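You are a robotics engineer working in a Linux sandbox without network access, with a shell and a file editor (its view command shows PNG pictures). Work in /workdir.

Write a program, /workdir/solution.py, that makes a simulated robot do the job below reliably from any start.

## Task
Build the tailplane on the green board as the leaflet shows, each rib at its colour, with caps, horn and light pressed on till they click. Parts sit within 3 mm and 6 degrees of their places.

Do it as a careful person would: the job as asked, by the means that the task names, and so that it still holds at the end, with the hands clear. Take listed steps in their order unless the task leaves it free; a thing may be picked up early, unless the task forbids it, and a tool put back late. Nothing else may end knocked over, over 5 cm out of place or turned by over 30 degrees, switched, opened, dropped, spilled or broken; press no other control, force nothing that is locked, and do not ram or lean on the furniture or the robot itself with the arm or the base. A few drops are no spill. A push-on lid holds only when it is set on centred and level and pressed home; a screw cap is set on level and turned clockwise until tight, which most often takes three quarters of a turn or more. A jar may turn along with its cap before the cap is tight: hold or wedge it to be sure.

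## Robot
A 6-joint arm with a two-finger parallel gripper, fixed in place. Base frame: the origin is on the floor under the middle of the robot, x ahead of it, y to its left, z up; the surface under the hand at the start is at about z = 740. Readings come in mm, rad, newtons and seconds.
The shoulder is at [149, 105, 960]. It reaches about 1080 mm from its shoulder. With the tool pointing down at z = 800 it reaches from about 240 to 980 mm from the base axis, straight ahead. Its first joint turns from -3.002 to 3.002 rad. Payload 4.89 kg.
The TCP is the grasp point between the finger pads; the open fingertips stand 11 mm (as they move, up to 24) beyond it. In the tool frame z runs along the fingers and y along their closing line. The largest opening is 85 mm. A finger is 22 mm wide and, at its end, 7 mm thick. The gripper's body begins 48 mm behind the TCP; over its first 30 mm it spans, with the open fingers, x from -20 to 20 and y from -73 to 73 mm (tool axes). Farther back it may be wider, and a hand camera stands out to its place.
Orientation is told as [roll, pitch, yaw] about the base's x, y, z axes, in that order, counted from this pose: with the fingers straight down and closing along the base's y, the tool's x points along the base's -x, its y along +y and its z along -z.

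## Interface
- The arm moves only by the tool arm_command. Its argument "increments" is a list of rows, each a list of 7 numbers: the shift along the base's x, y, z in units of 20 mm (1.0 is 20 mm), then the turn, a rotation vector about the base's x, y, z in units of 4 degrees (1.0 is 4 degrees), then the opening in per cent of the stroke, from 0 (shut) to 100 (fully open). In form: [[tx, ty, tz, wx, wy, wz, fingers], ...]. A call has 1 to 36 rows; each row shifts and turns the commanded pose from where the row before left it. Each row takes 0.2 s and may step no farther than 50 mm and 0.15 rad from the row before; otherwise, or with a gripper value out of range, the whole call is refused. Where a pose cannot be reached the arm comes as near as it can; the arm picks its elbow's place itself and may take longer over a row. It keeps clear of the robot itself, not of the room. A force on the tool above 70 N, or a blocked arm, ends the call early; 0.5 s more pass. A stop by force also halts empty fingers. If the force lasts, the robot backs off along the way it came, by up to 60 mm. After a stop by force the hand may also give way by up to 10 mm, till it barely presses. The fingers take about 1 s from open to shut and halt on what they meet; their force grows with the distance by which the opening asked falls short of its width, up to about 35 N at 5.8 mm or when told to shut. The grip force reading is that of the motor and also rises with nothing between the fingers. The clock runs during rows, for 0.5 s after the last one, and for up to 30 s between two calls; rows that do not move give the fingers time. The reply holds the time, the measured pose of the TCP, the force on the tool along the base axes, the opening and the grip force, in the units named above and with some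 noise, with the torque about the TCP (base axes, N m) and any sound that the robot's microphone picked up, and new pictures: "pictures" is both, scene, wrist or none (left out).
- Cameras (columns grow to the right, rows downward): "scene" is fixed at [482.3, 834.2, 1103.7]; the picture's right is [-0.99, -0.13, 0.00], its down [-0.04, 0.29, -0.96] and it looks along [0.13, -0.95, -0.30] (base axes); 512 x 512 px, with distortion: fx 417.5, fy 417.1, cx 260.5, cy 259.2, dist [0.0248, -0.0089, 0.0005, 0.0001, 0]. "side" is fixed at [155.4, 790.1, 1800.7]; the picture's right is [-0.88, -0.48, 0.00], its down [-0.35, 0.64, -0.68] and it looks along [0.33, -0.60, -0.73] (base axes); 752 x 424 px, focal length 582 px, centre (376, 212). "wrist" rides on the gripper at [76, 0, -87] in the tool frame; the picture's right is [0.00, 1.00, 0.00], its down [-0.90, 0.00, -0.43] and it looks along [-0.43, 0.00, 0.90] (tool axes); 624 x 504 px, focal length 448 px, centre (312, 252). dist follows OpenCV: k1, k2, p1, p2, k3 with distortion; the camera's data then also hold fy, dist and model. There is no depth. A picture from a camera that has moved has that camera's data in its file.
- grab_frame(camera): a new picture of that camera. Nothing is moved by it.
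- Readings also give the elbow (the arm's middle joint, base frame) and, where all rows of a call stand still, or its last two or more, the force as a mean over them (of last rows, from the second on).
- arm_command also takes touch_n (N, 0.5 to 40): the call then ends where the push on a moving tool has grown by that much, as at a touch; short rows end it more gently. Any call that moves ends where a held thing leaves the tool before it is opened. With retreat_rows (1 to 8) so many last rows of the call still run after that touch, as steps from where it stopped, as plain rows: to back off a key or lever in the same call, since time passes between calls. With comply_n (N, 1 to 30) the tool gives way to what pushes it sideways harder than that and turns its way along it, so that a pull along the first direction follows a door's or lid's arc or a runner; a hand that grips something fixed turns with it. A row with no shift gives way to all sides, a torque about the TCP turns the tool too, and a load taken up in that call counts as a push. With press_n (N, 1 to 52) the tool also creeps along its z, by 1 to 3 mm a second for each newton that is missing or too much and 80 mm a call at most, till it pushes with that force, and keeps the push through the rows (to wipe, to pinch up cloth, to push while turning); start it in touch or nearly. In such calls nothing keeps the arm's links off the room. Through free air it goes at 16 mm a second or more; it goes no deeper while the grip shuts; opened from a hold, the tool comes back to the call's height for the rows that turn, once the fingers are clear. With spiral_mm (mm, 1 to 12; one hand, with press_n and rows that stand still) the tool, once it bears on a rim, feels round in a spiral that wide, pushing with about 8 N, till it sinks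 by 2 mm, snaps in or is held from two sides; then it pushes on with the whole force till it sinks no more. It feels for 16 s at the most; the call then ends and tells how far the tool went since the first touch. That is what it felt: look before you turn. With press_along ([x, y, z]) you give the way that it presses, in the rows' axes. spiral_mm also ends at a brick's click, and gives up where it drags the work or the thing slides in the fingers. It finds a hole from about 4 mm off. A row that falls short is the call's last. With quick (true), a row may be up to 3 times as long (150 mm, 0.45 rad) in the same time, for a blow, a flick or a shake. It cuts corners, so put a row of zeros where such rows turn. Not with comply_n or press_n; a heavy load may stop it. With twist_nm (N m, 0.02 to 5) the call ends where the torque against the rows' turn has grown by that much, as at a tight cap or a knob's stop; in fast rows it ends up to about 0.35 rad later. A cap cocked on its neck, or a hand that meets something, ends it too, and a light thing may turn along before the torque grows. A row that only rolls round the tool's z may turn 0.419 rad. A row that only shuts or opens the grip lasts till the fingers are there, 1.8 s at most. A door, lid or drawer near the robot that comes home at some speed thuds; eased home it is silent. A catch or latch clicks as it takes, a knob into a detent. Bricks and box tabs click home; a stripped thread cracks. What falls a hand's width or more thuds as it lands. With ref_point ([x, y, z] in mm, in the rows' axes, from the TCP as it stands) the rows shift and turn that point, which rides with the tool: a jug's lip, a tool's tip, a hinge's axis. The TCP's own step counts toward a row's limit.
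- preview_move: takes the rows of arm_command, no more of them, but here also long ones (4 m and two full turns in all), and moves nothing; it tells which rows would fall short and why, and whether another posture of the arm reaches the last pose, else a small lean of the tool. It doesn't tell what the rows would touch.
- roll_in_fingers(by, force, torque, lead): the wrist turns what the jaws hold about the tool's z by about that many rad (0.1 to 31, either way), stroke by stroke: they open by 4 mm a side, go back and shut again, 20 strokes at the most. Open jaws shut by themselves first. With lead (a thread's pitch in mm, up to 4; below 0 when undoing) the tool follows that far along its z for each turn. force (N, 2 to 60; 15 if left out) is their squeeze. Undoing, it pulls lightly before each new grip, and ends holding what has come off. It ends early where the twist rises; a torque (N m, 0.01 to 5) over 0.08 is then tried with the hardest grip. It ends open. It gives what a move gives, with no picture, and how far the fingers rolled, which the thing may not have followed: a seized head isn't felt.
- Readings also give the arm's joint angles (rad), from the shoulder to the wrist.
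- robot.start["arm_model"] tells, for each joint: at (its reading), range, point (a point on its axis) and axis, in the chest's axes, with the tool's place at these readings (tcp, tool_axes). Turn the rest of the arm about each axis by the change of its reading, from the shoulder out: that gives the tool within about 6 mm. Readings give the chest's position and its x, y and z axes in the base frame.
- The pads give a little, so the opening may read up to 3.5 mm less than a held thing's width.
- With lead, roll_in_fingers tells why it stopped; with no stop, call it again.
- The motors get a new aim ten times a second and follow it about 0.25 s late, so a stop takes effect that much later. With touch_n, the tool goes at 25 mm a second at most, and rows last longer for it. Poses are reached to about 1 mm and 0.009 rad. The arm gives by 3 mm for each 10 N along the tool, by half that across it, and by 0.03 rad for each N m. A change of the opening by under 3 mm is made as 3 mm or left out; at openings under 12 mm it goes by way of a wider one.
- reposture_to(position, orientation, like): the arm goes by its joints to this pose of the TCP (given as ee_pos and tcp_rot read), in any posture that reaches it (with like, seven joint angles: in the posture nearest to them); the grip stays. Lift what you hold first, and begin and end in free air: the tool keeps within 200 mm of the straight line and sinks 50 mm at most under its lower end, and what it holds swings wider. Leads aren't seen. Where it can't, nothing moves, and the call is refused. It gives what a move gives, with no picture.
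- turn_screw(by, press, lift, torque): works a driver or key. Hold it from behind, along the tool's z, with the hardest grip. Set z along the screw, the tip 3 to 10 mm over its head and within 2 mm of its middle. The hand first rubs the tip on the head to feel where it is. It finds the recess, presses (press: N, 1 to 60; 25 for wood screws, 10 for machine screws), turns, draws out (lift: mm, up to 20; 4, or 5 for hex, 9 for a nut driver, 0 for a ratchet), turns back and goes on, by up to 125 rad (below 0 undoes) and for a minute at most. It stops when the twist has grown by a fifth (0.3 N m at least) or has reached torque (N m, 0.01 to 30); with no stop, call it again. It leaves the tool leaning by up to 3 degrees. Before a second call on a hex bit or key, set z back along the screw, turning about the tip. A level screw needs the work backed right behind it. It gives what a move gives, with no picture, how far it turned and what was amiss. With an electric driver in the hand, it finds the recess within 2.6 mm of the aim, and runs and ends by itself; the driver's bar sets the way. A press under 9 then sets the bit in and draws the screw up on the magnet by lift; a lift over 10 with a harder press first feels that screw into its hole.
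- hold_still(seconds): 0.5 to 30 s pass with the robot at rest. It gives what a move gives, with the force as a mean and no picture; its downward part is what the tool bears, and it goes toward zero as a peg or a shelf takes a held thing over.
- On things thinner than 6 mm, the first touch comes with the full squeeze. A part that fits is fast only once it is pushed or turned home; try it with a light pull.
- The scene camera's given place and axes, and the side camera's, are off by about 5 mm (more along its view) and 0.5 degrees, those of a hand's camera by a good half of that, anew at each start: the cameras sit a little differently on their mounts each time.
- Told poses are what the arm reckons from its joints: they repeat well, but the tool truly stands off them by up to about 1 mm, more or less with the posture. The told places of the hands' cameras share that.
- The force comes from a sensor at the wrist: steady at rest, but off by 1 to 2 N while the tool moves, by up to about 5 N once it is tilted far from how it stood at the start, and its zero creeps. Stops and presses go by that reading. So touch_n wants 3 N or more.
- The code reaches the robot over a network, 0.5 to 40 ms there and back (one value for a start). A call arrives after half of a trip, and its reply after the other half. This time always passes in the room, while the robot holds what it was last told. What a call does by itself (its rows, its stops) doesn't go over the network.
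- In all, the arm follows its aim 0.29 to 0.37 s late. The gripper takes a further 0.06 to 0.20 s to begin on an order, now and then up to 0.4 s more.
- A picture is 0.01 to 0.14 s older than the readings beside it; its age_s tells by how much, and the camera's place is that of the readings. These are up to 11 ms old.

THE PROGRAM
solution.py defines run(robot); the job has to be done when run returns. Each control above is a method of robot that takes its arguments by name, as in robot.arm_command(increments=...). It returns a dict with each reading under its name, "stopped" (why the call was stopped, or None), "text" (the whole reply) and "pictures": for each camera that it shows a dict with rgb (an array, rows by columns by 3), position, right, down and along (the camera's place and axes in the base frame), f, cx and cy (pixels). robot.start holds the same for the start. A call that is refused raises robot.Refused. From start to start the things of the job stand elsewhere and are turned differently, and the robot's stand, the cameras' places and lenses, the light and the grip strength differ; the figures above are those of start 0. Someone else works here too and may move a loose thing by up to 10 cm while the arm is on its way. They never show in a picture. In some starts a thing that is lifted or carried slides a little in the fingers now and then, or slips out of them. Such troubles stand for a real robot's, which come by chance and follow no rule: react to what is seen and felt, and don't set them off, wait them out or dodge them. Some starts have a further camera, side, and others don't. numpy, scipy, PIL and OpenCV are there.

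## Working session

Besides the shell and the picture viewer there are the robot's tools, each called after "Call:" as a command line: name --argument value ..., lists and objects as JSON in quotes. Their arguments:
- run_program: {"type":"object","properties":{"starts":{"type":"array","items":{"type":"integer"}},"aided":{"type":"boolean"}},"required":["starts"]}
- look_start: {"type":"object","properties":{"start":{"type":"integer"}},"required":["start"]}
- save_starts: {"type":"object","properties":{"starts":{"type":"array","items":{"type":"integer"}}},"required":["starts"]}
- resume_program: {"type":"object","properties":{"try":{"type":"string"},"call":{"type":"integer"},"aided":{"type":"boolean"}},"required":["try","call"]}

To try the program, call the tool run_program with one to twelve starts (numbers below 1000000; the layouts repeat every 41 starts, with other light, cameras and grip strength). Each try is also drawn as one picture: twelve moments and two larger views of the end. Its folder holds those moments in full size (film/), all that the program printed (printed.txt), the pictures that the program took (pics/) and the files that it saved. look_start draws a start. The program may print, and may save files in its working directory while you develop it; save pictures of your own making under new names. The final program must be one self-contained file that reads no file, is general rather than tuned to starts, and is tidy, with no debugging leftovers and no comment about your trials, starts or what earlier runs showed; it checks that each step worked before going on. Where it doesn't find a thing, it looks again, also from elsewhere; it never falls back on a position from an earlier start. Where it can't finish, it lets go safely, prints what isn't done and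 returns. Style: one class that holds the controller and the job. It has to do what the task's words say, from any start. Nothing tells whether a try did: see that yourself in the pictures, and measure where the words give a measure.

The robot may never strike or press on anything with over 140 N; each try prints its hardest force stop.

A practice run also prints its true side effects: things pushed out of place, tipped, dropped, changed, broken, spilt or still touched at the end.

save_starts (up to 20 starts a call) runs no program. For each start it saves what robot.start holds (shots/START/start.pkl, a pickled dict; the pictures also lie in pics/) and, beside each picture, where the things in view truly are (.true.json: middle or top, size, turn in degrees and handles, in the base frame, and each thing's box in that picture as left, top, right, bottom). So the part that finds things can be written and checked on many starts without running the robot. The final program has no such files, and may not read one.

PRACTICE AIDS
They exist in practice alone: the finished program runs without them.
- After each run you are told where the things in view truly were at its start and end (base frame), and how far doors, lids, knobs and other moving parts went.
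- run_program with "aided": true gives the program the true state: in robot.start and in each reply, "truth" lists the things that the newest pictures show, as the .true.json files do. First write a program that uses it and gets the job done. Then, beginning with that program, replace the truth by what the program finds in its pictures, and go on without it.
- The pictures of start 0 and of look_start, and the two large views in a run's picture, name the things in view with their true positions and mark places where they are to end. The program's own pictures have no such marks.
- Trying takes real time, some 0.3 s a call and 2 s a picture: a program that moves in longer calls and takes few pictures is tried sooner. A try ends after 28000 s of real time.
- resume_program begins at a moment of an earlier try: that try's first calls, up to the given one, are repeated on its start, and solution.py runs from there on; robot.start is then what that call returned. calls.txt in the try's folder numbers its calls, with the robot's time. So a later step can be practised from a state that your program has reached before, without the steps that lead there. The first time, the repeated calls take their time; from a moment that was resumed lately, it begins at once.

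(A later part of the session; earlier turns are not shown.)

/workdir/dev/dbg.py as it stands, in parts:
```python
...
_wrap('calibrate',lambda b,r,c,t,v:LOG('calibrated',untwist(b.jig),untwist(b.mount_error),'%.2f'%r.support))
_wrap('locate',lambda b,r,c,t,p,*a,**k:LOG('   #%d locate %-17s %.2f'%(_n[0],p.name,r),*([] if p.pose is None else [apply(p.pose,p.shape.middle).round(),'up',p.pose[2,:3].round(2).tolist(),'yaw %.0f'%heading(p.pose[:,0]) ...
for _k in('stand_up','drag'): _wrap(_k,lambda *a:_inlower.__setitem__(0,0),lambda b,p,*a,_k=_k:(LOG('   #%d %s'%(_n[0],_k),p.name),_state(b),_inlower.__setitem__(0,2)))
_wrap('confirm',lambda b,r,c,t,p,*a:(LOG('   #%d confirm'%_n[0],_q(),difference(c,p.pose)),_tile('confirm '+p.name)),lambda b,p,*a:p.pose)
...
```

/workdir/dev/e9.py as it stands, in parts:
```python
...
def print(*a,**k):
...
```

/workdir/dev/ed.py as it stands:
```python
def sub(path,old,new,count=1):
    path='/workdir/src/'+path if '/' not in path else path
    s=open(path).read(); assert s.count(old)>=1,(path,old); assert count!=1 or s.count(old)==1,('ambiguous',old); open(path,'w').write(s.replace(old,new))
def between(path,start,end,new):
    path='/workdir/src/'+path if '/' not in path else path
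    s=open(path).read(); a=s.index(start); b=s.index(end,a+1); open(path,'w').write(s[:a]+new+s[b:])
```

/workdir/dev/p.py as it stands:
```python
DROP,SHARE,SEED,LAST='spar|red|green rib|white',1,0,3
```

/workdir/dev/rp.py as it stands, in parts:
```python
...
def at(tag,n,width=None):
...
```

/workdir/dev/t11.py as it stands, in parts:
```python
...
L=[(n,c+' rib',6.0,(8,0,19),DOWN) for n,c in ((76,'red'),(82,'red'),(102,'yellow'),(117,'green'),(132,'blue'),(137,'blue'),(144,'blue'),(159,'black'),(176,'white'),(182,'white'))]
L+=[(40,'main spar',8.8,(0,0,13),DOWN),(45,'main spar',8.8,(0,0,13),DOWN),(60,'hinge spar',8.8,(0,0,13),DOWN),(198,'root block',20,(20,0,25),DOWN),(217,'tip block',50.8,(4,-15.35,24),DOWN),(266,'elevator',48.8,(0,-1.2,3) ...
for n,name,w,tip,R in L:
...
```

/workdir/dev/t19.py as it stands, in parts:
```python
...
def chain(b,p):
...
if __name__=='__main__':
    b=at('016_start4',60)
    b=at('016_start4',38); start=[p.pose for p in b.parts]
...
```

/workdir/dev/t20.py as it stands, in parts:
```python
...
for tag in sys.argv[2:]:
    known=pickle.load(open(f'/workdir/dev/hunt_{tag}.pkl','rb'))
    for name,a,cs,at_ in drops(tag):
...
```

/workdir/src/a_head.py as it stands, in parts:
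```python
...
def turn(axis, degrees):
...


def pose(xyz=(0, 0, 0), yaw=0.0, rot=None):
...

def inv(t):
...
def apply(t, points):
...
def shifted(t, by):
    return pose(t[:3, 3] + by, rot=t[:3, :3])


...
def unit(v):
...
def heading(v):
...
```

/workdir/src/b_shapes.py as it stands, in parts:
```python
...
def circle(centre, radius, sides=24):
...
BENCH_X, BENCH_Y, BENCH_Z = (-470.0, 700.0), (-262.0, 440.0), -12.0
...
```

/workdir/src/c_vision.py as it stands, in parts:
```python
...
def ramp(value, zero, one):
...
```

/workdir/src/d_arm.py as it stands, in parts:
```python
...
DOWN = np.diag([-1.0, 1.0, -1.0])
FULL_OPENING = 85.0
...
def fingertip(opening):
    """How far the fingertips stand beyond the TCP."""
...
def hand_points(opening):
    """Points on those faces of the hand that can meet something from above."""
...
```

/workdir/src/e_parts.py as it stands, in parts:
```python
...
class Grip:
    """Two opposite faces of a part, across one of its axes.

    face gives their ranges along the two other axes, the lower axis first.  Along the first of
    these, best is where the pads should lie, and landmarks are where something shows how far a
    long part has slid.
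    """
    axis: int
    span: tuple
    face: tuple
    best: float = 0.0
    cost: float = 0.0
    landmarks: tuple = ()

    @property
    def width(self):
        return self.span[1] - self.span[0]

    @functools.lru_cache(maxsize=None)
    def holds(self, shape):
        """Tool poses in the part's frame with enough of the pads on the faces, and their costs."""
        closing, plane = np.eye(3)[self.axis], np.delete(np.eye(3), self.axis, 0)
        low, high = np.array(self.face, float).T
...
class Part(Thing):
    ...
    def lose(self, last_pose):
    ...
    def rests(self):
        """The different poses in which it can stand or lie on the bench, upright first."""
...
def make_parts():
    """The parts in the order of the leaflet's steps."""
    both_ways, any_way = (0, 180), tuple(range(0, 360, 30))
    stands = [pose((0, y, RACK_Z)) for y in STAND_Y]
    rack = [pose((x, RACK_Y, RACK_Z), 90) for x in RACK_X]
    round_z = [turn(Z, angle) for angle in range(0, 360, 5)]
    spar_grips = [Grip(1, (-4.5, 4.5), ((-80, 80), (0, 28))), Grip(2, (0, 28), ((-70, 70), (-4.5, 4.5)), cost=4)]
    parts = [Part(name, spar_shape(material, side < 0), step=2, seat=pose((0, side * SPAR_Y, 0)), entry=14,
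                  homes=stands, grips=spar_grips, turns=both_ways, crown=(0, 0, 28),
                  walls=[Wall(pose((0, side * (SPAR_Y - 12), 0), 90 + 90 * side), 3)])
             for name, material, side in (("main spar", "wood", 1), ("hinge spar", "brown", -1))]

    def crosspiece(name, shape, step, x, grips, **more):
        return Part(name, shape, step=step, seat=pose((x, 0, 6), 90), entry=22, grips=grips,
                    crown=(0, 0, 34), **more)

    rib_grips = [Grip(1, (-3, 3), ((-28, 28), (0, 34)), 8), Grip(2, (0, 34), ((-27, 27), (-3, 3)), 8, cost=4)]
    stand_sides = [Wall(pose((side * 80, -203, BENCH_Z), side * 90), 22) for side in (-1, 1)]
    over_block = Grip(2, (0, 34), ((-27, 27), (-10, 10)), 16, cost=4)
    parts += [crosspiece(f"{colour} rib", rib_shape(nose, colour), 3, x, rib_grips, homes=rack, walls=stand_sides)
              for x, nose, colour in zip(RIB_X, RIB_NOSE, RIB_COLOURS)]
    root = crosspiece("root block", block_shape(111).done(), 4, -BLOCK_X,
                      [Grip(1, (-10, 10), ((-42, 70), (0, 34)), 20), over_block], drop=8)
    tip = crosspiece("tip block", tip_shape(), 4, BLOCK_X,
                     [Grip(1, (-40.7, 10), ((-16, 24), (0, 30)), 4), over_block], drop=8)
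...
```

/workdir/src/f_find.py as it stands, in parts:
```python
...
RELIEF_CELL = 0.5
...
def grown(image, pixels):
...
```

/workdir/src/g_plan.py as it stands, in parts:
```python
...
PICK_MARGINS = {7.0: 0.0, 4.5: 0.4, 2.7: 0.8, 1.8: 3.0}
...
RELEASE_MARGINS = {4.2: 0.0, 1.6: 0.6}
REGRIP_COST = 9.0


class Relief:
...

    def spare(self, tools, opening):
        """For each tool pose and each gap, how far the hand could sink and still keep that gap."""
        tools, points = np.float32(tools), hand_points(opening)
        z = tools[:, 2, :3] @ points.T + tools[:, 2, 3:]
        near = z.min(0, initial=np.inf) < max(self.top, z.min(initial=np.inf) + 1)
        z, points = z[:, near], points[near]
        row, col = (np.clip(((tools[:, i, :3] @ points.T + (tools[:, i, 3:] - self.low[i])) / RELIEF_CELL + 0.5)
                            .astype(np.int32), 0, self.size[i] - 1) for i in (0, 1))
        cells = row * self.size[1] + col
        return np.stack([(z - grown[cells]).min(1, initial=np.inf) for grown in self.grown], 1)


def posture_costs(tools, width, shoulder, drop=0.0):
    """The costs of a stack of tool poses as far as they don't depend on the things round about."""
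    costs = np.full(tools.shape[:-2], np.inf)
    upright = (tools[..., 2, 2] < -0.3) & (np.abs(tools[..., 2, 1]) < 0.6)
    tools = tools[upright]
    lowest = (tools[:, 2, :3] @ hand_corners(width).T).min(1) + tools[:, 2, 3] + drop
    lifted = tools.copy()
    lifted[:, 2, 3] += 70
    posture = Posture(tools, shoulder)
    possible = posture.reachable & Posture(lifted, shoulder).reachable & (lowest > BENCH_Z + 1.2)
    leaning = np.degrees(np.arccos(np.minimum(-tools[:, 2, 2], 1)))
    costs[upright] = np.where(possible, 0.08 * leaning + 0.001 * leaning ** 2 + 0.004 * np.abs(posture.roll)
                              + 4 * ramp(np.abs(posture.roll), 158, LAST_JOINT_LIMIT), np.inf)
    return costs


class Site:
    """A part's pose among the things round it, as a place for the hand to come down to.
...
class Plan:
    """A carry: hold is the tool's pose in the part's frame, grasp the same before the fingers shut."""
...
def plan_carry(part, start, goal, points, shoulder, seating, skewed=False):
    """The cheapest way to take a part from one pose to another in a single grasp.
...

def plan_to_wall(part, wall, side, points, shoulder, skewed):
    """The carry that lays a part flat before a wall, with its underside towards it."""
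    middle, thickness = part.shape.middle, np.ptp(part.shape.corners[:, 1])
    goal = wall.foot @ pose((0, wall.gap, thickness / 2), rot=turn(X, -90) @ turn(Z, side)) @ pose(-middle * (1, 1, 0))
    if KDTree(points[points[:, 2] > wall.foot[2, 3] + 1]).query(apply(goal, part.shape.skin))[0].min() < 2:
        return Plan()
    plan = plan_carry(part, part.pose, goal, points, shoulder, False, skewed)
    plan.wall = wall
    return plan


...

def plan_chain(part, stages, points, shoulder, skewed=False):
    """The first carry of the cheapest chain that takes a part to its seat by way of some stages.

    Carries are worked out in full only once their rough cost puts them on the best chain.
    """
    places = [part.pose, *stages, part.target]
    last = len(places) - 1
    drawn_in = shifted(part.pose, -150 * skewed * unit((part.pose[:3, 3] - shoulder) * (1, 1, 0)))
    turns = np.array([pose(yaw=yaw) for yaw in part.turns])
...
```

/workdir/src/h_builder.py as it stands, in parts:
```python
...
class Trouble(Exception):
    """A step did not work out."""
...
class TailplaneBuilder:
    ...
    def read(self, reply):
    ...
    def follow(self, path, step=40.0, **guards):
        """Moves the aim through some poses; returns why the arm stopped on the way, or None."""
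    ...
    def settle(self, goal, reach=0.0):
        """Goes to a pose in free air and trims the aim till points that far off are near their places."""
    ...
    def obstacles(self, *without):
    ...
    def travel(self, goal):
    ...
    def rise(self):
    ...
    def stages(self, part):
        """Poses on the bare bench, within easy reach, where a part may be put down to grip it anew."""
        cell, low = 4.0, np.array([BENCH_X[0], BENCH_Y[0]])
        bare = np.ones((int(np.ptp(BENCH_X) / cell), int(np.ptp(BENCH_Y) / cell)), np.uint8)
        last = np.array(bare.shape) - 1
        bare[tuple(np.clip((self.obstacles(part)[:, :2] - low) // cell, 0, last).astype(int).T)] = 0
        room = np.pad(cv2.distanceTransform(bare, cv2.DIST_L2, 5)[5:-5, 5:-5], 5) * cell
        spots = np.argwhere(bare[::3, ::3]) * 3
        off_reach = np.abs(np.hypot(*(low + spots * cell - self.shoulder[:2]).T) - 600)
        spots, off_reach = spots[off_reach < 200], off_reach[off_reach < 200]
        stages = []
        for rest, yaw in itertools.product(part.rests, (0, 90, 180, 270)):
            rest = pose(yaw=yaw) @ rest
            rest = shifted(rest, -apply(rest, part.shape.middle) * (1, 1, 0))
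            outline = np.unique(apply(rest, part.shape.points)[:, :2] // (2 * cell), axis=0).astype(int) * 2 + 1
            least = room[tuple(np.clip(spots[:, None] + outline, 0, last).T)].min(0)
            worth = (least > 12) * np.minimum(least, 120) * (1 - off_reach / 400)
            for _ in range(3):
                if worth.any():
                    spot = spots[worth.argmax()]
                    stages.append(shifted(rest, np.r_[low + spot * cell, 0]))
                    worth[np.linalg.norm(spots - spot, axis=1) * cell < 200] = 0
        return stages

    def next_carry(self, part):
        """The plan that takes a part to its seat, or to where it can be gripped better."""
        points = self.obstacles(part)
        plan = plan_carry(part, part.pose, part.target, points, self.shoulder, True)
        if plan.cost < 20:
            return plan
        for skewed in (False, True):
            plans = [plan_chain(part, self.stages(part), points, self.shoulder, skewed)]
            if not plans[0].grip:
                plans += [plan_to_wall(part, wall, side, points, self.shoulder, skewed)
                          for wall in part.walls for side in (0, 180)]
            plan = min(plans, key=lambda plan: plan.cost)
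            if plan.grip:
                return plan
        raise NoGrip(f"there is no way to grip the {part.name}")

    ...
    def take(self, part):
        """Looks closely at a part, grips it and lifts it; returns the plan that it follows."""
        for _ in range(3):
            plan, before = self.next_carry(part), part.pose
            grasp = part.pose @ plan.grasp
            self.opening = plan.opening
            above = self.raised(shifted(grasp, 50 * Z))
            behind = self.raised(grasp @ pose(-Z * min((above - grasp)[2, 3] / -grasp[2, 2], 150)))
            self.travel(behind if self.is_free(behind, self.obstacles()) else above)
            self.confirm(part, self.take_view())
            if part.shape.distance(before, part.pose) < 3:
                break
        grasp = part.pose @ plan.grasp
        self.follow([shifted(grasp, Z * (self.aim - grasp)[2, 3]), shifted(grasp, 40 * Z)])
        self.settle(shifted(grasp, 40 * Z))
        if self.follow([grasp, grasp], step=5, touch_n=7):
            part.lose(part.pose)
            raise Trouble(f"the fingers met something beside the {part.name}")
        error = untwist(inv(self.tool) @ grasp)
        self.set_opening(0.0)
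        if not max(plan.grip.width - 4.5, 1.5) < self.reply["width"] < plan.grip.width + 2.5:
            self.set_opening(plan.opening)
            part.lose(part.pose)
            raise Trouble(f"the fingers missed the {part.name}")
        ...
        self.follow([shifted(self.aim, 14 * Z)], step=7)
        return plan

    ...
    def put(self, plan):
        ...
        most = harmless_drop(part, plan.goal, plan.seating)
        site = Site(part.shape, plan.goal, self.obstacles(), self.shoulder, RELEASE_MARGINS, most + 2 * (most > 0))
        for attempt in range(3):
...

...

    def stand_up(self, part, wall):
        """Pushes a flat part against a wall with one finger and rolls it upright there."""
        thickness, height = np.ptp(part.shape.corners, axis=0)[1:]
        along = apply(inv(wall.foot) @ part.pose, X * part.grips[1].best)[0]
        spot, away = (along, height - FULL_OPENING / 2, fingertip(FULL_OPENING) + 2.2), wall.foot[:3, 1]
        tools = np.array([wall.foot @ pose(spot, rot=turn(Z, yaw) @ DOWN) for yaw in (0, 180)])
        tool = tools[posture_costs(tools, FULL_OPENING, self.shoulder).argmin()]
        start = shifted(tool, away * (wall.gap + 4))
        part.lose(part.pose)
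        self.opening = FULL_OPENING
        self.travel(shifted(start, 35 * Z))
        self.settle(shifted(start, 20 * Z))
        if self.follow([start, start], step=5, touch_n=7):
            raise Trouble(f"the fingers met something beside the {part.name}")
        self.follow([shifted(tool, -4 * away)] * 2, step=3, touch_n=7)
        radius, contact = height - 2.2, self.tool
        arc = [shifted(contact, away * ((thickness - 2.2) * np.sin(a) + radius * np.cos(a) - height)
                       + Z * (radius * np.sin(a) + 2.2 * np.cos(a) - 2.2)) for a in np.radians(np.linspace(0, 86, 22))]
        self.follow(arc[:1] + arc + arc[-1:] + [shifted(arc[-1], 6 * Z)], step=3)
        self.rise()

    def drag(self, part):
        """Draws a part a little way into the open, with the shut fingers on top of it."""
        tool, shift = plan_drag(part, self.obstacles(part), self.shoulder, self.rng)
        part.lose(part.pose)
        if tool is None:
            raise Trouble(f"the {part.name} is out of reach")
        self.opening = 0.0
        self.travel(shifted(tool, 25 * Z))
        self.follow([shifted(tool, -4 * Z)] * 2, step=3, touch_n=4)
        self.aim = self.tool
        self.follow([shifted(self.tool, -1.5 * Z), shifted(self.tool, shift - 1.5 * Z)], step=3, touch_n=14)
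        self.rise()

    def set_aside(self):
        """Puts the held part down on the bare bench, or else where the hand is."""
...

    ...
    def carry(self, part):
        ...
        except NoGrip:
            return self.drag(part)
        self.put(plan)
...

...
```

```bash
cd /workdir/dev && python - <<'EOF'
from ed import *
between('g_plan.py','def plan_to_wall','def plan_chain','''def roll_start(part, place, wall, shoulder):
    """The pose of the open hand with one fingertip on the top of a part that lies flat against a wall."""
    along, height = apply(inv(wall.foot) @ place, X * part.grips[1].best)[0], part.shape.high[2]
    spot = along, height - FULL_OPENING / 2, fingertip(FULL_OPENING) + ROLL_GAP
    tools = np.array([wall.foot @ pose(spot, rot=turn(Z, yaw) @ DOWN) for yaw in (0, 180)])
    return tools[posture_costs(tools, FULL_OPENING, shoulder).argmin()]


def plan_to_wall(part, wall, side, points, shoulder, skewed):
    """The carry that lays a part flat before a wall, with its underside towards it."""
    middle, thickness = part.shape.middle, np.ptp(part.shape.corners[:, 1])
    goal = wall.foot @ pose((0, wall.gap, thickness / 2), rot=turn(X, -90) @ turn(Z, side)) @ pose(-middle * (1, 1, 0))
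    above, tool = points[points[:, 2] > wall.foot[2, 3] + 1], roll_start(part, goal, wall, shoulder)
    swept = [apply(shifted(goal, -by * wall.foot[:3, 1]), part.shape.skin) for by in np.arange(0, wall.gap - 2, 6)]
    swept += [apply(shifted(tool, by * wall.foot[:3, 1]), hand_points(FULL_OPENING)) for by in (-25, -12, 0, wall.gap + 4)]
    if KDTree(above).query(np.vstack(swept), distance_upper_bound=2)[0].min() < 2:
        return Plan()
    plan = plan_carry(part, part.pose, goal, points, shoulder, False, skewed)
    plan.wall = wall
    return plan


def plan_shove(part, points, shoulder, rng):
    """A pose of the shut hand beside a part, or else on it, and a stroke that moves the part into the open."""
    own = apply(part.pose, part.shape.skin)
    site = Site(part.shape, part.pose, points, shoulder, PICK_MARGINS)
    ways, runs = np.c_[circle((0, 0), 1, 72), np.zeros(72)], np.arange(0, 20 + min(0.3 * part.shape.length, 100), 4)
    places = own[::len(own) // 150 + 1] + (ways[:, None] * runs[:, None])[:, :, None]
    sunk = np.maximum(site.others.under(places) - places[..., 2], 0).max(-1)
    blocked = np.cumsum((sunk > sunk[:, :1] + 2) | (places[..., 1].mean(-1) < BENCH_Y[0] + 35), axis=1) > 0
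    room = KDTree(points[points[:, 2] > own[:, 2].min() + 3]).query(places, distance_upper_bound=25)[0]
    gains = np.where(blocked, 0, np.sqrt(np.minimum(room, 25)).mean(-1)) + 0.2 * np.minimum(runs, 16) / 16
    count = 4000
    way, spots, back = rng.integers(72, size=count), rng.choice(own, count), rng.uniform(0, 22, (count, 1))
    rots = Rotation.from_euler("z", rng.uniform(0, 360, (count, 1)), degrees=True).as_matrix() @ DOWN
    tools = np.array([pose(at, rot=rot) for at, rot in zip(spots - back * ways[way] + Z * (fingertip(0) - 5), rots)])
    strokes = ways[way] * (back + runs[gains.argmax(1)][way, None])
    free = np.min([site.others.spare(tools + share * strokes[:, [0, 1, 2, 2], None] * np.outer((1, 1, 0, 0), (0, 0, 0, 1)), 0.0)[:, 2]
                   for share in np.linspace(0, 1, 6)], 0)
    raised = np.maximum(-free, 0)
    on_top = -site.everything.spare(tools, 0.0)[:, 2] - raised
    off_centre = np.abs(np.cross(spots - own.mean(0), ways[way])[:, 2]) / part.shape.length
    costs = (0.1 * posture_costs(tools, 0.0, shoulder) - gains.max(1)[way] + off_centre + 0.1 * raised
             + 1.5 * (on_top > 0) + 9 * ((raised > 2.5) & (on_top < 2)) + rng.normal(0, 0.05, count))
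    best = costs.argmin()
    return shifted(tools[best], Z * raised[best]), strokes[best]


''')
sub('g_plan.py','REGRIP_COST = 9.0\n','REGRIP_COST = 9.0\nROLL_GAP, ROLL_PRELOAD = 2.2, 2.0\n')
sub('g_plan.py','''    def spare(self, tools, opening):''','''    def under(self, points):
        """The heights under some points."""
        cells = np.moveaxis(np.int32((points[..., :2] - self.low[:2]) / RELIEF_CELL + 0.5), -1, 0)
        return self.grown[0][np.ravel_multi_index(cells, self.size, "clip")]

    def spare(self, tools, opening):''')
sub('g_plan.py','(tools[..., 2, 2] < -0.3)','(tools[..., 2, 2] < -0.4)')
between('h_builder.py','    def stand_up','    def set_aside','''    def stand_up(self, part, wall):
        """Pushes a flat part against a wall with one fingertip and rolls it upright there."""
        thickness, height = np.ptp(part.shape.corners, axis=0)[1:]
        tool, away = roll_start(part, part.pose, wall, self.shoulder), wall.foot[:3, 1]
        start = shifted(tool, away * (wall.gap + 4))
        part.lose(part.pose)
        self.opening = FULL_OPENING
        self.travel(shifted(start, 35 * Z))
        self.settle(shifted(start, 20 * Z))
        if self.follow([start, start], step=5, touch_n=7) and self.tool[2, 3] > start[2, 3] + 2:
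            raise Trouble(f"the fingers met something beside the {part.name}")
        self.follow([shifted(tool, -4 * away)] * 2, step=3, touch_n=7)
        radius, corner = height - ROLL_PRELOAD - ROLL_GAP, shifted(self.tool, -away * height - Z * ROLL_GAP)
        arc = [shifted(corner, away * (radius * np.cos(a) + (thickness - ROLL_GAP) * np.sin(a))
                       + Z * (radius * np.sin(a) + ROLL_GAP * np.cos(a))) for a in np.radians(np.linspace(0, 87, 22))]
        self.follow(arc[:1] + arc + arc[-1:] + [shifted(arc[-1], 8 * Z)], step=3)
        self.rise()

    def shove(self, part):
        """Pushes a part a little way into the open with the shut fingers, or drags it by its top."""
        tool, stroke = plan_shove(part, self.obstacles(part), self.shoulder, self.rng)
        part.lose(shifted(part.pose, stroke / 2))
        self.opening = 0.0
        self.travel(shifted(tool, 45 * Z))
        self.settle(shifted(tool, 40 * Z))
        if self.follow([tool, tool], step=5, touch_n=4):
            tool = shifted(self.tool, -1.5 * Z)
        self.follow([tool, shifted(tool, stroke), shifted(tool, stroke)], step=5, touch_n=14)
        self.follow([shifted(self.tool, Z - 3 * unit(stroke))])
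        self.rise()

''')
sub('h_builder.py','return self.drag(part)','return self.shove(part)')
sub('h_builder.py','''        if self.follow([grasp, grasp], step=5, touch_n=7):
''','''        deepest = shifted(grasp, -Z * plan.grip.sink)
        if self.follow([deepest, deepest], step=5, touch_n=7) and self.tool[2, 3] > grasp[2, 3] + 1.5:
''')
sub('h_builder.py','most + 2 * (most > 0))','''most + 2 * (most > 0) + plan.grip.sink)''')
sub('h_builder.py','[5:-5, 5:-5], 5) * cell','[9:-9, 9:-9], 9) * cell')
sub('e_parts.py','''    long part has slid.
''','''    long part has slid.  On narrow faces the fingers sink deeper than planned, till they touch down.
''')
sub('e_parts.py','    landmarks: tuple = ()\n','    landmarks: tuple = ()\n    sink: float = 0.0\n')
sub('e_parts.py','''Grip(2, (0, 28), ((-70, 70), (-4.5, 4.5)), cost=4)]
''','''Grip(2, (0, 28), ((-70, 70), (-4.5, 4.5)), cost=4, sink=4)]
    spar_grips += [Grip(2, (0, 28), ((x - 12, x + 12), (-4.5, 4.5)), x, cost=14, sink=4) for x in (-126, 126)]
''')
sub('e_parts.py','((-27, 27), (-3, 3)), 8, cost=4)','((-27, 27), (-3, 3)), 8, cost=4, sink=5)')
sub('dbg.py'.join(['/workdir/dev/','']),"('stand_up','drag')","('stand_up','shove')")
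EOF
cat > t21.py <<'EOF'
from rp import *
from t19 import chain
b=at('016_start4',38); P=b.P
def case(name,xy,yaw,rest,z=0):
    p=P[name]; keep=p.pose; q=pose(yaw=yaw)@p.rests[rest]; p.pose=shifted(q,np.r_[xy,z]-apply(q,p.shape.middle)*(1,1,0))
    for k in range(3):
        c=chain(b,p); print(name,apply(p.pose,p.shape.middle).round(),p.pose[2,:3].round(1),c.replace('\n       ',''))
        if 'NO WAY' not in c: break
        t0=time.time(); tool,s=plan_shove(p,b.obstacles(p),b.shoulder,b.rng); tip=apply(tool,Z*fingertip(0)); print('   shove tip',tip.round(1),'yaw %.0f'%heading(tool[:,0]),'stroke',s.round(),'%.1fs'%(time.time()-t0))
        own=apply(p.pose,p.shape.skin); p.pose=shifted(p.pose,s-unit(s)*max(0,np.linalg.norm((own-tip)[:,:2],axis=1).min()-9))
    p.pose=keep
for n in('main spar',): P[n].pose=P[n].seat; P[n].placed=True
case('hinge spar',(0,-132),0,1); case('hinge spar',(0,-132),0,2)
P['hinge spar'].pose=P['hinge spar'].seat
case('red rib',(-224,-10),90,1); case('red rib',(0,-134),0,1); case('red rib',(0,-190),0,3)
for p in b.parts[:13]: p.pose=p.seat; p.placed=True
case('root cap',(14,22),0,0,12); case('root cap',(100,-124),0,1)
EOF
python t21.py
```

```text
hinge spar [   0. -132.   -8.] [0. 1. 0.] NO WAY 4s
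   shove tip [  -4.  -167.8   -8. ] yaw -7 stroke [ 1. 22.  0.] 1.2s
hinge spar [   0. -123.   -8.] [0. 1. 0.] NO WAY 3s
   shove tip [  -5.8 -158.4   -8. ] yaw 94 stroke [-3. 21.  0.] 1.0s
hinge spar [  -1. -114.   -8.] [0. 1. 0.] NO WAY 3s
   shove tip [  51.  -140.9   -8. ] yaw -89 stroke [ 8. 13.  0.] 1.0s
hinge spar [   0. -132.    2.] [ 0.  0. -1.] NO WAY 2s
   shove tip [   9.2 -109.1    1.3] yaw -69 stroke [-18. -29.   0.] 1.0s
hinge spar [ -13. -153.    2.] [ 0.  0. -1.] NO WAY 2s
   shove tip [  21.6 -174.6   -4. ] yaw 128 stroke [-13.  32.   0.] 1.0s
hinge spar [ -23. -128.    2.] [ 0.  0. -1.] NO WAY 2s
   shove tip [ -66.  -107.6    8.5] yaw -123 stroke [ 19. -30.   0.] 1.0s
red rib [-224.  -10.   -9.] [-0.  1. -0.] NO WAY 2s
   shove tip [-243.1   84.2   17.3] yaw -170 stroke [  8. -35.   0.] 1.2s
red rib [-217.  -40.   -9.] [-0.  1. -0.] NO WAY 2s
   shove tip [-215.8 -111.1    2.3] yaw -139 stroke [-6. 26.  0.] 0.8s
red rib [-223.  -13.   -9.] [-0.  1. -0.] NO WAY 2s
   shove tip [-223.9  -55.6   19. ] yaw -128 stroke [-26. -11.   0.] 1.1s
red rib [   0. -134.   -9.] [-0.  1. -0.] NO WAY 2s
   shove tip [  28.1 -150.6  -10.7] yaw -170 stroke [12.  5.  0.] 0.6s
red rib [  12. -129.   -9.] [-0.  1. -0.] NO WAY 1s
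   shove tip [ -38.2 -146.4  -10.7] yaw 171 stroke [20.  8.  0.] 0.6s
red rib [  32. -121.   -9.] [-0.  1. -0.] NO WAY 1s
   shove tip [  29.6 -111.9    1.3] yaw -27 stroke [-9.  3.  0.] 0.6s
red rib [   0. -190.    5.] [-0. -0. -1.] NO WAY 1s
   shove tip [ -18.2 -170.6   -1.6] yaw -67 stroke [ 22. -53.   0.] 0.6s
red rib [  19. -237.    5.] [-0. -0. -1.] NO WAY 1s
   shove tip [  14.5 -259.4    0.5] yaw 18 stroke [-5. 36.  0.] 0.5s
red rib [  16. -212.    5.] [-0. -0. -1.] NO WAY 1s
   shove tip [  11.8 -193.3   13.1] yaw -116 stroke [ -6. -27.   0.] 0.6s
root cap [14. 22.  8.] [0. 0. 1.] NO WAY 133s
   shove tip [ 8.8 23.4 29.3] yaw -178 stroke [-17. -16.   0.] 0.7s
root cap [-3.  6.  8.] [0. 0. 1.] [11 ax1 w16/21 tip[3, -2, 6] lean 0>0 -> SEAT] 1s
root cap [ 100. -124.   -4.] [ 1. -0.  0.] [24 ax1 w16/30 tip[2, 0, 4] lean 50>40 -> up[0, 0, 1] at[-2, -202]] [2 ax1 w16/30 tip[0, 0, 4] lean 0>0 -> SEAT] 8s
```

```bash
cd /workdir/dev && python - <<'EOF'
from ed import *
between('g_plan.py','def plan_shove','def plan_chain','''def freeing_shifts(part, site):
    """For each of many level directions, the free shift that gives the fingers most room, and its worth."""
    own = apply(part.pose, part.shape.skin)[::len(part.shape.skin) // 200 + 1]
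    ways = np.array([turn(Z, heading(part.pose[:, 0]) + angle) @ X for angle in range(0, 360, 10)])
    shifts = ways[:, None] * np.linspace(0.5, 20 + min(0.3 * part.shape.length, 100), 16)[:, None]
    places = own + shifts[:, :, None]
    sunk = np.maximum(site.others.under(places) - places[..., 2], 0).max(-1)
    blocked = np.cumsum((sunk > sunk[:, :1] + 2) | (places[..., 1].mean(-1) < BENCH_Y[0] + 35), axis=1) > 0
    room = np.zeros(blocked.shape)
    for grip in part.grips:
        holds, costs = grip.holds(part.shape)
        costs = costs + posture_costs(part.pose @ holds, grip.width, site.shoulder)
        for i in np.argsort(costs)[:min(np.isfinite(costs).sum(), 400):25]:
            spare = site.others.spare(shifted(part.pose @ holds[i], shifts.reshape(-1, 3)), grip.width + 14)
            room = np.maximum(room, (spare > 0).mean(1).reshape(room.shape))
    worth = ~blocked * (2 * gaussian_filter(room, (0, 1.5)) + ramp(np.linalg.norm(shifts, axis=-1), 0, 16))
    return shifts[np.arange(len(ways)), worth.argmax(1)], worth.max(1)


def plan_shove(part, points, shoulder, rng):
    """A pose of the shut hand beside a part, or else on it, and a stroke that moves the part into the open."""
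    site, own, count = Site(part.shape, part.pose, points, shoulder, PICK_MARGINS), apply(part.pose, part.shape.skin), 9000
    shifts, worth = freeing_shifts(part, site)
    way, spots = rng.choice(len(shifts), count, p=np.exp(2 * worth) / np.exp(2 * worth).sum()), rng.choice(own, count)
    run_up = unit(shifts[way]) * rng.uniform(0, 24, (count, 1))
    hands = np.array([pose(Z * (fingertip(0) - 6), rot=turn(Z, yaw) @ DOWN) for yaw in range(0, 360, 10)])
    tools, strokes = shifted(rng.choice(hands, count), spots - run_up), run_up + shifts[way]
    free = np.min([site.others.spare(shifted(tools, share * strokes), 0.0)[:, 2] for share in np.linspace(0, 1, 6)], 0)
    tools = shifted(tools, Z * np.maximum(-free, 0)[:, None])
    landing = -site.everything.spare(tools, 0.0)[:, 2]
    off_centre = np.abs(np.cross(spots - own.mean(0), unit(run_up))[:, 2]) / part.shape.length
    costs = (0.1 * posture_costs(tools, 0.0, shoulder) - worth[way] + 2 * off_centre + rng.normal(0, 0.1, count)
             + np.where(landing > 0.1, 2 + 5 * (landing < 3), ramp(-free, 1, 2.5) + 5 * (free < -2.5)))
    return tools[costs.argmin()], strokes[costs.argmin()]


''')
sub('a_head.py','''    return pose(t[:3, 3] + by, rot=t[:3, :3])
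''','''    """One pose or a stack of them, moved by one shift or a stack of them."""
    return t + (by @ np.eye(3, 4))[..., None] * (0, 0, 0, 1)
''')
sub('h_builder.py','''        for skewed in (False, True):
''','''        for skewed in (False, True):
            aloft = shifted(part.pose, 150 * Z + 200 * unit((self.shoulder - part.pose[:3, 3]) * (1, 1, 0)))
            if not plan_carry(part, part.pose, aloft, points, self.shoulder, False, skewed).grip:
                continue
''')
EOF
sed -i "s/(0,-132),0,2)/(0,-132),0,3)/; s/90,1); case/90,1); case('red rib',(-224,-10),90,2); case/" t21.py; python t21.py
```

```text
hinge spar [   0. -132.   -8.] [0. 1. 0.] NO WAY 3s
   shove tip [ 190.3 -146.   -10.1] yaw -10 stroke [-37.   0.   0.] 1.8s
hinge spar [ -25. -132.   -8.] [0. 1. 0.] NO WAY 2s
   shove tip [-212.1 -137.    -9. ] yaw -170 stroke [33.  0.  0.] 1.6s
hinge spar [  -0. -132.   -8.] [0. 1. 0.] NO WAY 2s
   shove tip [-187.8 -137.    -9. ] yaw -100 stroke [34.  0.  0.] 2.0sTraceback (most recent call last):
  File "/workdir/dev/t21.py", line 13, in <module>
    case('hinge spar',(0,-132),0,1); case('hinge spar',(0,-132),0,3)
                                     ~~~~^^^^^^^^^^^^^^^^^^^^^^^^^^^
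  File "/workdir/dev/t21.py", line 5, in case
    p=P[name]; keep=p.pose; q=pose(yaw=yaw)@p.rests[rest]; p.pose=shifted(q,np.r_[xy,z]-apply(q,p.shape.middle)*(1,1,0))
                                            ~~~~~~~^^^^^^
IndexError: list index out of range
```

```bash
cd /workdir/dev && python - <<'EOF'
from rp import *
b=at('016_start4',38); P=b.P
for p in b.parts[8:]: print(p.name,apply(p.pose,p.shape.middle).round(),round(heading(p.pose[:,0])),end='; ')
p=P['hinge spar']; q=p.rests[1]; p.pose=shifted(q,np.r_[0,-132,0]-apply(q,p.shape.middle)*(1,1,0))
site=Site(p.shape,p.pose,b.obstacles(p),b.shoulder,PICK_MARGINS)
s,w=freeing_shifts(p,site); print(s[[0,18]],w.round(1))
EOF
```

```text
root block [-318.   80.    5.] 91; tip block [-394.   44.    8.] 97; root bracket [-256.   95.    2.] 139; tip bracket [-148.  138.    2.] 174; elevator [413. -79.  -6.] 87; root cap [ 215. -175.   -4.] 0; tip cap [ 226. -218.   -4.] 0; front stringer [281.  30.  -7.] 98; rear stringer [222. -10.  -6.] 85; leading edge rod [331. -16.  -2.] 90; light [528. -41.  -3.] 0; horn [ 352. -211.   14.] 90; [[ 16.43   0.     0.  ]
 [-16.43   0.     0.  ]] [1.  0.5 0.  0.  0.  0.  0.  0.  0.  0.  0.  0.  0.  0.  0.  0.  0.  0.5 1.  1.  0.5 0.6 0.6 0.7 0.2 0.2 0.2 0.2 0.2 0.2 0.2 0.1 0.1 0.1 0.5 1. ]
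```

```bash
cd /workdir/dev && sed -i "s/^case('hinge spar',(0,-132),0,1); case('hinge spar',(0,-132),0,3)/P['rear stringer'].pose=P['front stringer'].pose=None; case('hinge spar',(0,-132),0,1)/; s/range(3):/range(2):/" t21.py; python t21.py | cut -c1-170
```

```text
hinge spar [   0. -132.   -8.] [0. 1. 0.] NO WAY 3s
   shove tip [-187.6 -133.    -9. ] yaw -140 stroke [140.   0.   0.] 1.7s
hinge spar [ 131. -132.   -8.] [0. 1. 0.] [16 ax2 w28/42 tip[126, -2, 14] lean 0>0 -> up[0, 1, 0] at[0, -6]] 1s
red rib [-224.  -10.   -9.] [-0.  1. -0.] NO WAY 1s
   shove tip [-227.2  -17.4  -10.7] yaw -20 stroke [-62.   0.   0.] 3.2s
red rib [-286.  -10.   -9.] [-0.  1. -0.] [8 ax2 w34/48 tip[8, 0, 17] lean 0>0 -> up[0, 1, 0] at[-41, -203]] 1s
red rib [-224.  -10.   -9.] [-0. -1. -0.] NO WAY 1s
   shove tip [-258.1  -22.5  -10.7] yaw 20 stroke [ 38. -14.   0.] 3.2s
red rib [-194.  -21.   -9.] [-0. -1. -0.] NO WAY 1s
   shove tip [-201.6  -90.4    1.3] yaw -170 stroke [ -6. -32.   0.] 1.9s
red rib [   0. -134.   -9.] [-0.  1. -0.] NO WAY 0s
   shove tip [  -2.4 -171.3  -10.7] yaw 90 stroke [-4. 21.  0.] 1.2s
red rib [  -2. -124.   -9.] [-0.  1. -0.] NO WAY 0s
   shove tip [  -8.4 -131.5  -10.7] yaw -70 stroke [ 37. -63.   0.] 1.2s
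red rib [   0. -190.    5.] [-0. -0. -1.] NO WAY 3s
   shove tip [ -19.9 -213.6    7. ] yaw -170 stroke [14. 39.  0.] 1.3s
red rib [  10. -162.    5.] [-0. -0. -1.] NO WAY 3s
   shove tip [   8.3 -139.1   11.1] yaw -130 stroke [ -7. -39.   0.] 1.3s
root cap [14. 22.  8.] [0. 0. 1.] NO WAY 14s
   shove tip [17.7 31.2 41.4] yaw 120 stroke [-12. -32.   0.] 1.5s
root cap [  2. -10.   8.] [0. 0. 1.] NO WAY 14s
   shove tip [-3.8 10.7  7.8] yaw 90 stroke [ 10. -28.   0.] 1.6s
root cap [ 100. -124.   -4.] [ 1. -0.  0.] [24 ax1 w16/30 tip[2, 0, 4] lean 50>40 -> up[0, 0, 1] at[-2, -202]] [2 ax1 w16/30 tip[0, 0, 4] lean 0>0 -> SEAT] 9s
```

```bash
cd /workdir/dev && python - <<'EOF'
from ed import *
sub('g_plan.py','''    sunk = np.maximum(site.others.under(places) - places[..., 2], 0).max(-1)
    blocked = np.cumsum((sunk > sunk[:, :1] + 2) |''','''    sunk = np.sum(site.others.under(places) > places[..., 2] + 2.5, axis=-1)
    blocked = np.cumsum((sunk > sunk[:, :1] + 1) |''')
sub('g_plan.py','''np.where(landing > 0.1, 2 + 5 * (landing < 3), ramp(-free, 1, 2.5) + 5 * (free < -2.5)))''','''np.where(landing > 0.1, rng.uniform(1.5, 5) + 9 * (landing < 3), ramp(-free, 1, 2.5) + 9 * (free < -2.5)))''')
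EOF
sed -i "s/^P\['rear stringer'\].pose=/P['root bracket'].pose=P['rear stringer'].pose=/; s/^case('root cap',(14/#/" t21.py; python t21.py | cut -c1-120 | tail -n +4 &
cd /workdir; echo "DROP,SHARE,SEED,LAST='block|bracket|cap|light|horn|elev|stringer|rod',0.8,0,10" > dev/p.py; ./mk.sh dev/dbg.py dev/p.py dev/e9.py; wait; grep -l . shots/*/pics/*.true.json | head -2; python - <<'EOF'
import pickle
print(open('/workdir/dev/t9.py').read()[:900])
EOF
```

```text
red rib [-224.  -10.   -9.] [-0.  1. -0.] NO WAY 1s
   shove tip [-245.1   89.5  -10.7] yaw -120 stroke [  6. -33.   0.] 3.0s
red rib [-220.  -32.   -9.] [-0.  1. -0.] NO WAY 1s
   shove tip [-234.   -19.5  -10.7] yaw -110 stroke [-38.  66.   0.] 1.7s
red rib [-224.  -10.   -9.] [-0. -1. -0.] NO WAY 0s
   shove tip [-258.9  -15.2  -10.7] yaw -80 stroke [ 18. -15.   0.] 2.9s
red rib [-213.  -20.   -9.] [-0. -1. -0.] NO WAY 0s
   shove tip [-224.8  -27.1  -10.7] yaw -90 stroke [-48.  57.   0.] 2.0s
red rib [   0. -134.   -9.] [-0.  1. -0.] NO WAY 1s
   shove tip [ -44.9 -168.7  -10.7] yaw -10 stroke [ 8. 21.  0.] 1.3s
red rib [   5. -121.   -9.] [-0.  1. -0.] NO WAY 1s
   shove tip [   5.7 -137.8  -10.7] yaw 20 stroke [ 46. -54.   0.] 1.2s
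red rib [   0. -190.    5.] [-0. -0. -1.] NO WAY 3s
   shove tip [  -8.8 -165.2   -9.2] yaw -20 stroke [ -0. -41.   0.] 1.3s
red rib [  -0. -218.    5.] [-0. -0. -1.] NO WAY 3s
   shove tip [ -17.4 -244.3    4.6] yaw 130 stroke [ 0. 42.  0.] 1.3s
shots/0/pics/000_scene.true.json
shots/0/pics/000_side.true.json
from t8 import *
import sys
def show(b,p,pl,t0):
    if pl.grip is None: print('%-17s NO PLAN %.1fs'%(p.name,time.time()-t0),untwist(p.pose)); return
    st=Site(p.shape,pl.goal,b.obstacles(p),b.shoulder,RELEASE_MARGINS,p.drop*pl.seating).stances((pl.goal@pl.hold)[None],pl.grip.width)
    tip=apply(pl.hold,Z*fingertip(pl.grip.width))
    print('%-17s cost %.1f w %.0f open %.0f tip'%(p.name,pl.cost,pl.grip.width,pl.opening),tip,'cam',pl.hold[:3,0].round(1),'lean %.0f %.0f'%(lean(p.pose@pl.grasp),lean(pl.goal@pl.hold)),'roll %.0f %.0f'%(Posture(p.pose@pl.grasp,b.shoulder).roll,Posture(pl.goal@pl.hold,b.shoulder).roll),'rel %.0f drop %.1f c %.1f  %.1fs'%(st[1][0],st[2][0],st[0][0],time.time()-t0))
def detected(s):
    import os
    f=f'/workdir/dev/det{s}.pkl'; d=load(f'/workdir/runs/008_start{s}/views.pkl'); b=builder(s,d)
    if not os.path.exists(f):
        vs=d['views']; b.leaflet.pose
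```

Call:
run_program --starts '[6,7]'

```text
start 6: the program ran to its end; ended at 1261 s after 499 calls; force stops 0; side effects: none; picture: runs/019_start6/film.png
truly, at the start (base frame, mm): main spar middle [562.0, -121.0, 754.0], turned -92.0 degrees; hinge spar middle [639.0, 0.0, 758.0], turned -90.0 degrees; red rib middle [676.0, 354.0, 761.0], turned -90.0 degrees; yellow rib middle [674.0, 243.0, 761.0], turned -90.0 degrees; green rib middle [671.0, 428.0, 761.0], turned -90.0 degrees; blue rib middle [669.0, 317.0, 761.0], turned -90.0 degrees; black rib middle [666.0, 391.0, 761.0], turned -90.0 degrees; white rib middle [664.0, 280.0, 761.0], turned -90.0 degrees; root block middle [877.0, 335.0, 757.0], turned -90.0 degrees; tip block middle [908.0, 406.0, 760.0], turned -83.0 degrees; hinge bracket middle [982.0, 236.0, 754.0], turned 168.0 degrees; hinge bracket middle [895.0, 276.0, 754.0], turned -65.0 degrees; elevator middle [842.0, -505.0, 746.0], turned 165.0 degrees; stringer middle [780.0, -239.0, 745.0], turned 8.0 degrees; stringer middle [791.0, -302.0, 745.0], turned -1.0 degrees; leading edge rod middle [836.0, -368.0, 746.0], turned 5.0 degrees
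truly, at the end (base frame, mm): main spar middle [840.0, 0.0, 766.0], turned -90.0 degrees; hinge spar middle [770.0, 0.0, 766.0], turned -90.0 degrees; red rib middle [831.0, 128.0, 775.0], turned -89.0 degrees; yellow rib middle [829.0, 77.0, 775.0], turned -90.0 degrees; green rib middle [827.0, 26.0, 775.0], turned -90.0 degrees; blue rib middle [824.0, -25.0, 775.0], turned -90.0 degrees; black rib middle [821.0, -76.0, 775.0], turned -90.0 degrees; white rib middle [819.0, -127.0, 775.0], turned -90.0 degrees; root block middle [616.0, 3.0, 824.0], turned -180.0 degrees; tip block middle [818.0, -166.0, 778.0], turned -90.0 degrees; hinge bracket middle [743.0, -102.0, 776.0], turned -90.0 degrees; hinge bracket middle [813.0, 147.0, 771.0], turned 0.0 degrees; elevator middle [842.0, -505.0, 746.0], turned 165.0 degrees; stringer middle [780.0, -239.0, 745.0], turned 8.0 degrees; stringer middle [791.0, -302.0, 745.0], turned -1.0 degrees; leading edge rod middle [836.0, -368.0, 746.0], turned 5.0 degrees
GAVE UP root block
GAVE UP root bracket
Not in place: root block, root bracket, elevator, root cap, tip cap, front stringer, rear stringer, leading edge rod, light, horn.

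start 7: the program ran to its end; ended at 458 s after 216 calls; force stops 0; side effects: none; picture: runs/019_start7/film.png
truly, at the start (base frame, mm): main spar middle [421.0, -209.0, 758.0], turned -135.0 degrees; hinge spar middle [452.0, -240.0, 758.0], turned -135.0 degrees; red rib middle [728.0, -16.0, 761.0], turned -135.0 degrees; yellow rib middle [648.0, -93.0, 761.0], turned -135.0 degrees; green rib middle [777.0, 40.0, 761.0], turned -135.0 degrees; blue rib middle [697.0, -37.0, 761.0], turned -135.0 degrees; black rib middle [747.0, 17.0, 761.0], turned -135.0 degrees; white rib middle [667.0, -59.0, 761.0], turned -135.0 degrees; root block middle [836.0, -314.0, 757.0], turned -160.0 degrees; tip block middle [982.0, -176.0, 760.0], turned 47.0 degrees; hinge bracket middle [665.0, -479.0, 754.0], turned -49.0 degrees; hinge bracket middle [784.0, -133.0, 754.0], turned 161.0 degrees; elevator middle [331.0, -802.0, 746.0], turned 126.0 degrees; stringer middle [375.0, -493.0, 745.0], turned -45.0 degrees; stringer middle [359.0, -532.0, 745.0], turned -42.0 degrees; leading edge rod middle [318.0, -642.0, 746.0], turned -45.0 degrees
truly, at the end (base frame, mm): main spar middle [594.0, -382.0, 766.0], turned -135.0 degrees; hinge spar middle [545.0, -332.0, 766.0], turned -135.0 degrees; red rib middle [678.0, -286.0, 775.0], turned -135.0 degrees; yellow rib middle [640.0, -320.0, 775.0], turned -135.0 degrees; green rib middle [602.0, -354.0, 775.0], turned -135.0 degrees; blue rib middle [565.0, -388.0, 775.0], turned -135.0 degrees; black rib middle [527.0, -423.0, 775.0], turned -135.0 degrees; white rib middle [489.0, -457.0, 775.0], turned -135.0 degrees; root block middle [556.0, -103.0, 824.0], turned -135.0 degrees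; tip block middle [982.0, -176.0, 760.0], turned 47.0 degrees; hinge bracket middle [665.0, -479.0, 754.0], turned -49.0 degrees; hinge bracket middle [784.0, -133.0, 754.0], turned 161.0 degrees; elevator middle [331.0, -802.0, 746.0], turned 126.0 degrees; stringer middle [375.0, -493.0, 745.0], turned -45.0 degrees; stringer middle [359.0, -532.0, 745.0], turned -42.0 degrees; leading edge rod middle [318.0, -642.0, 746.0], turned -45.0 degrees
GAVE UP root block
GAVE UP tip block
Not in place: root block, tip block, root bracket, tip bracket, elevator, root cap, tip cap, front stringer, rear stringer, leading edge rod, light, horn.
```

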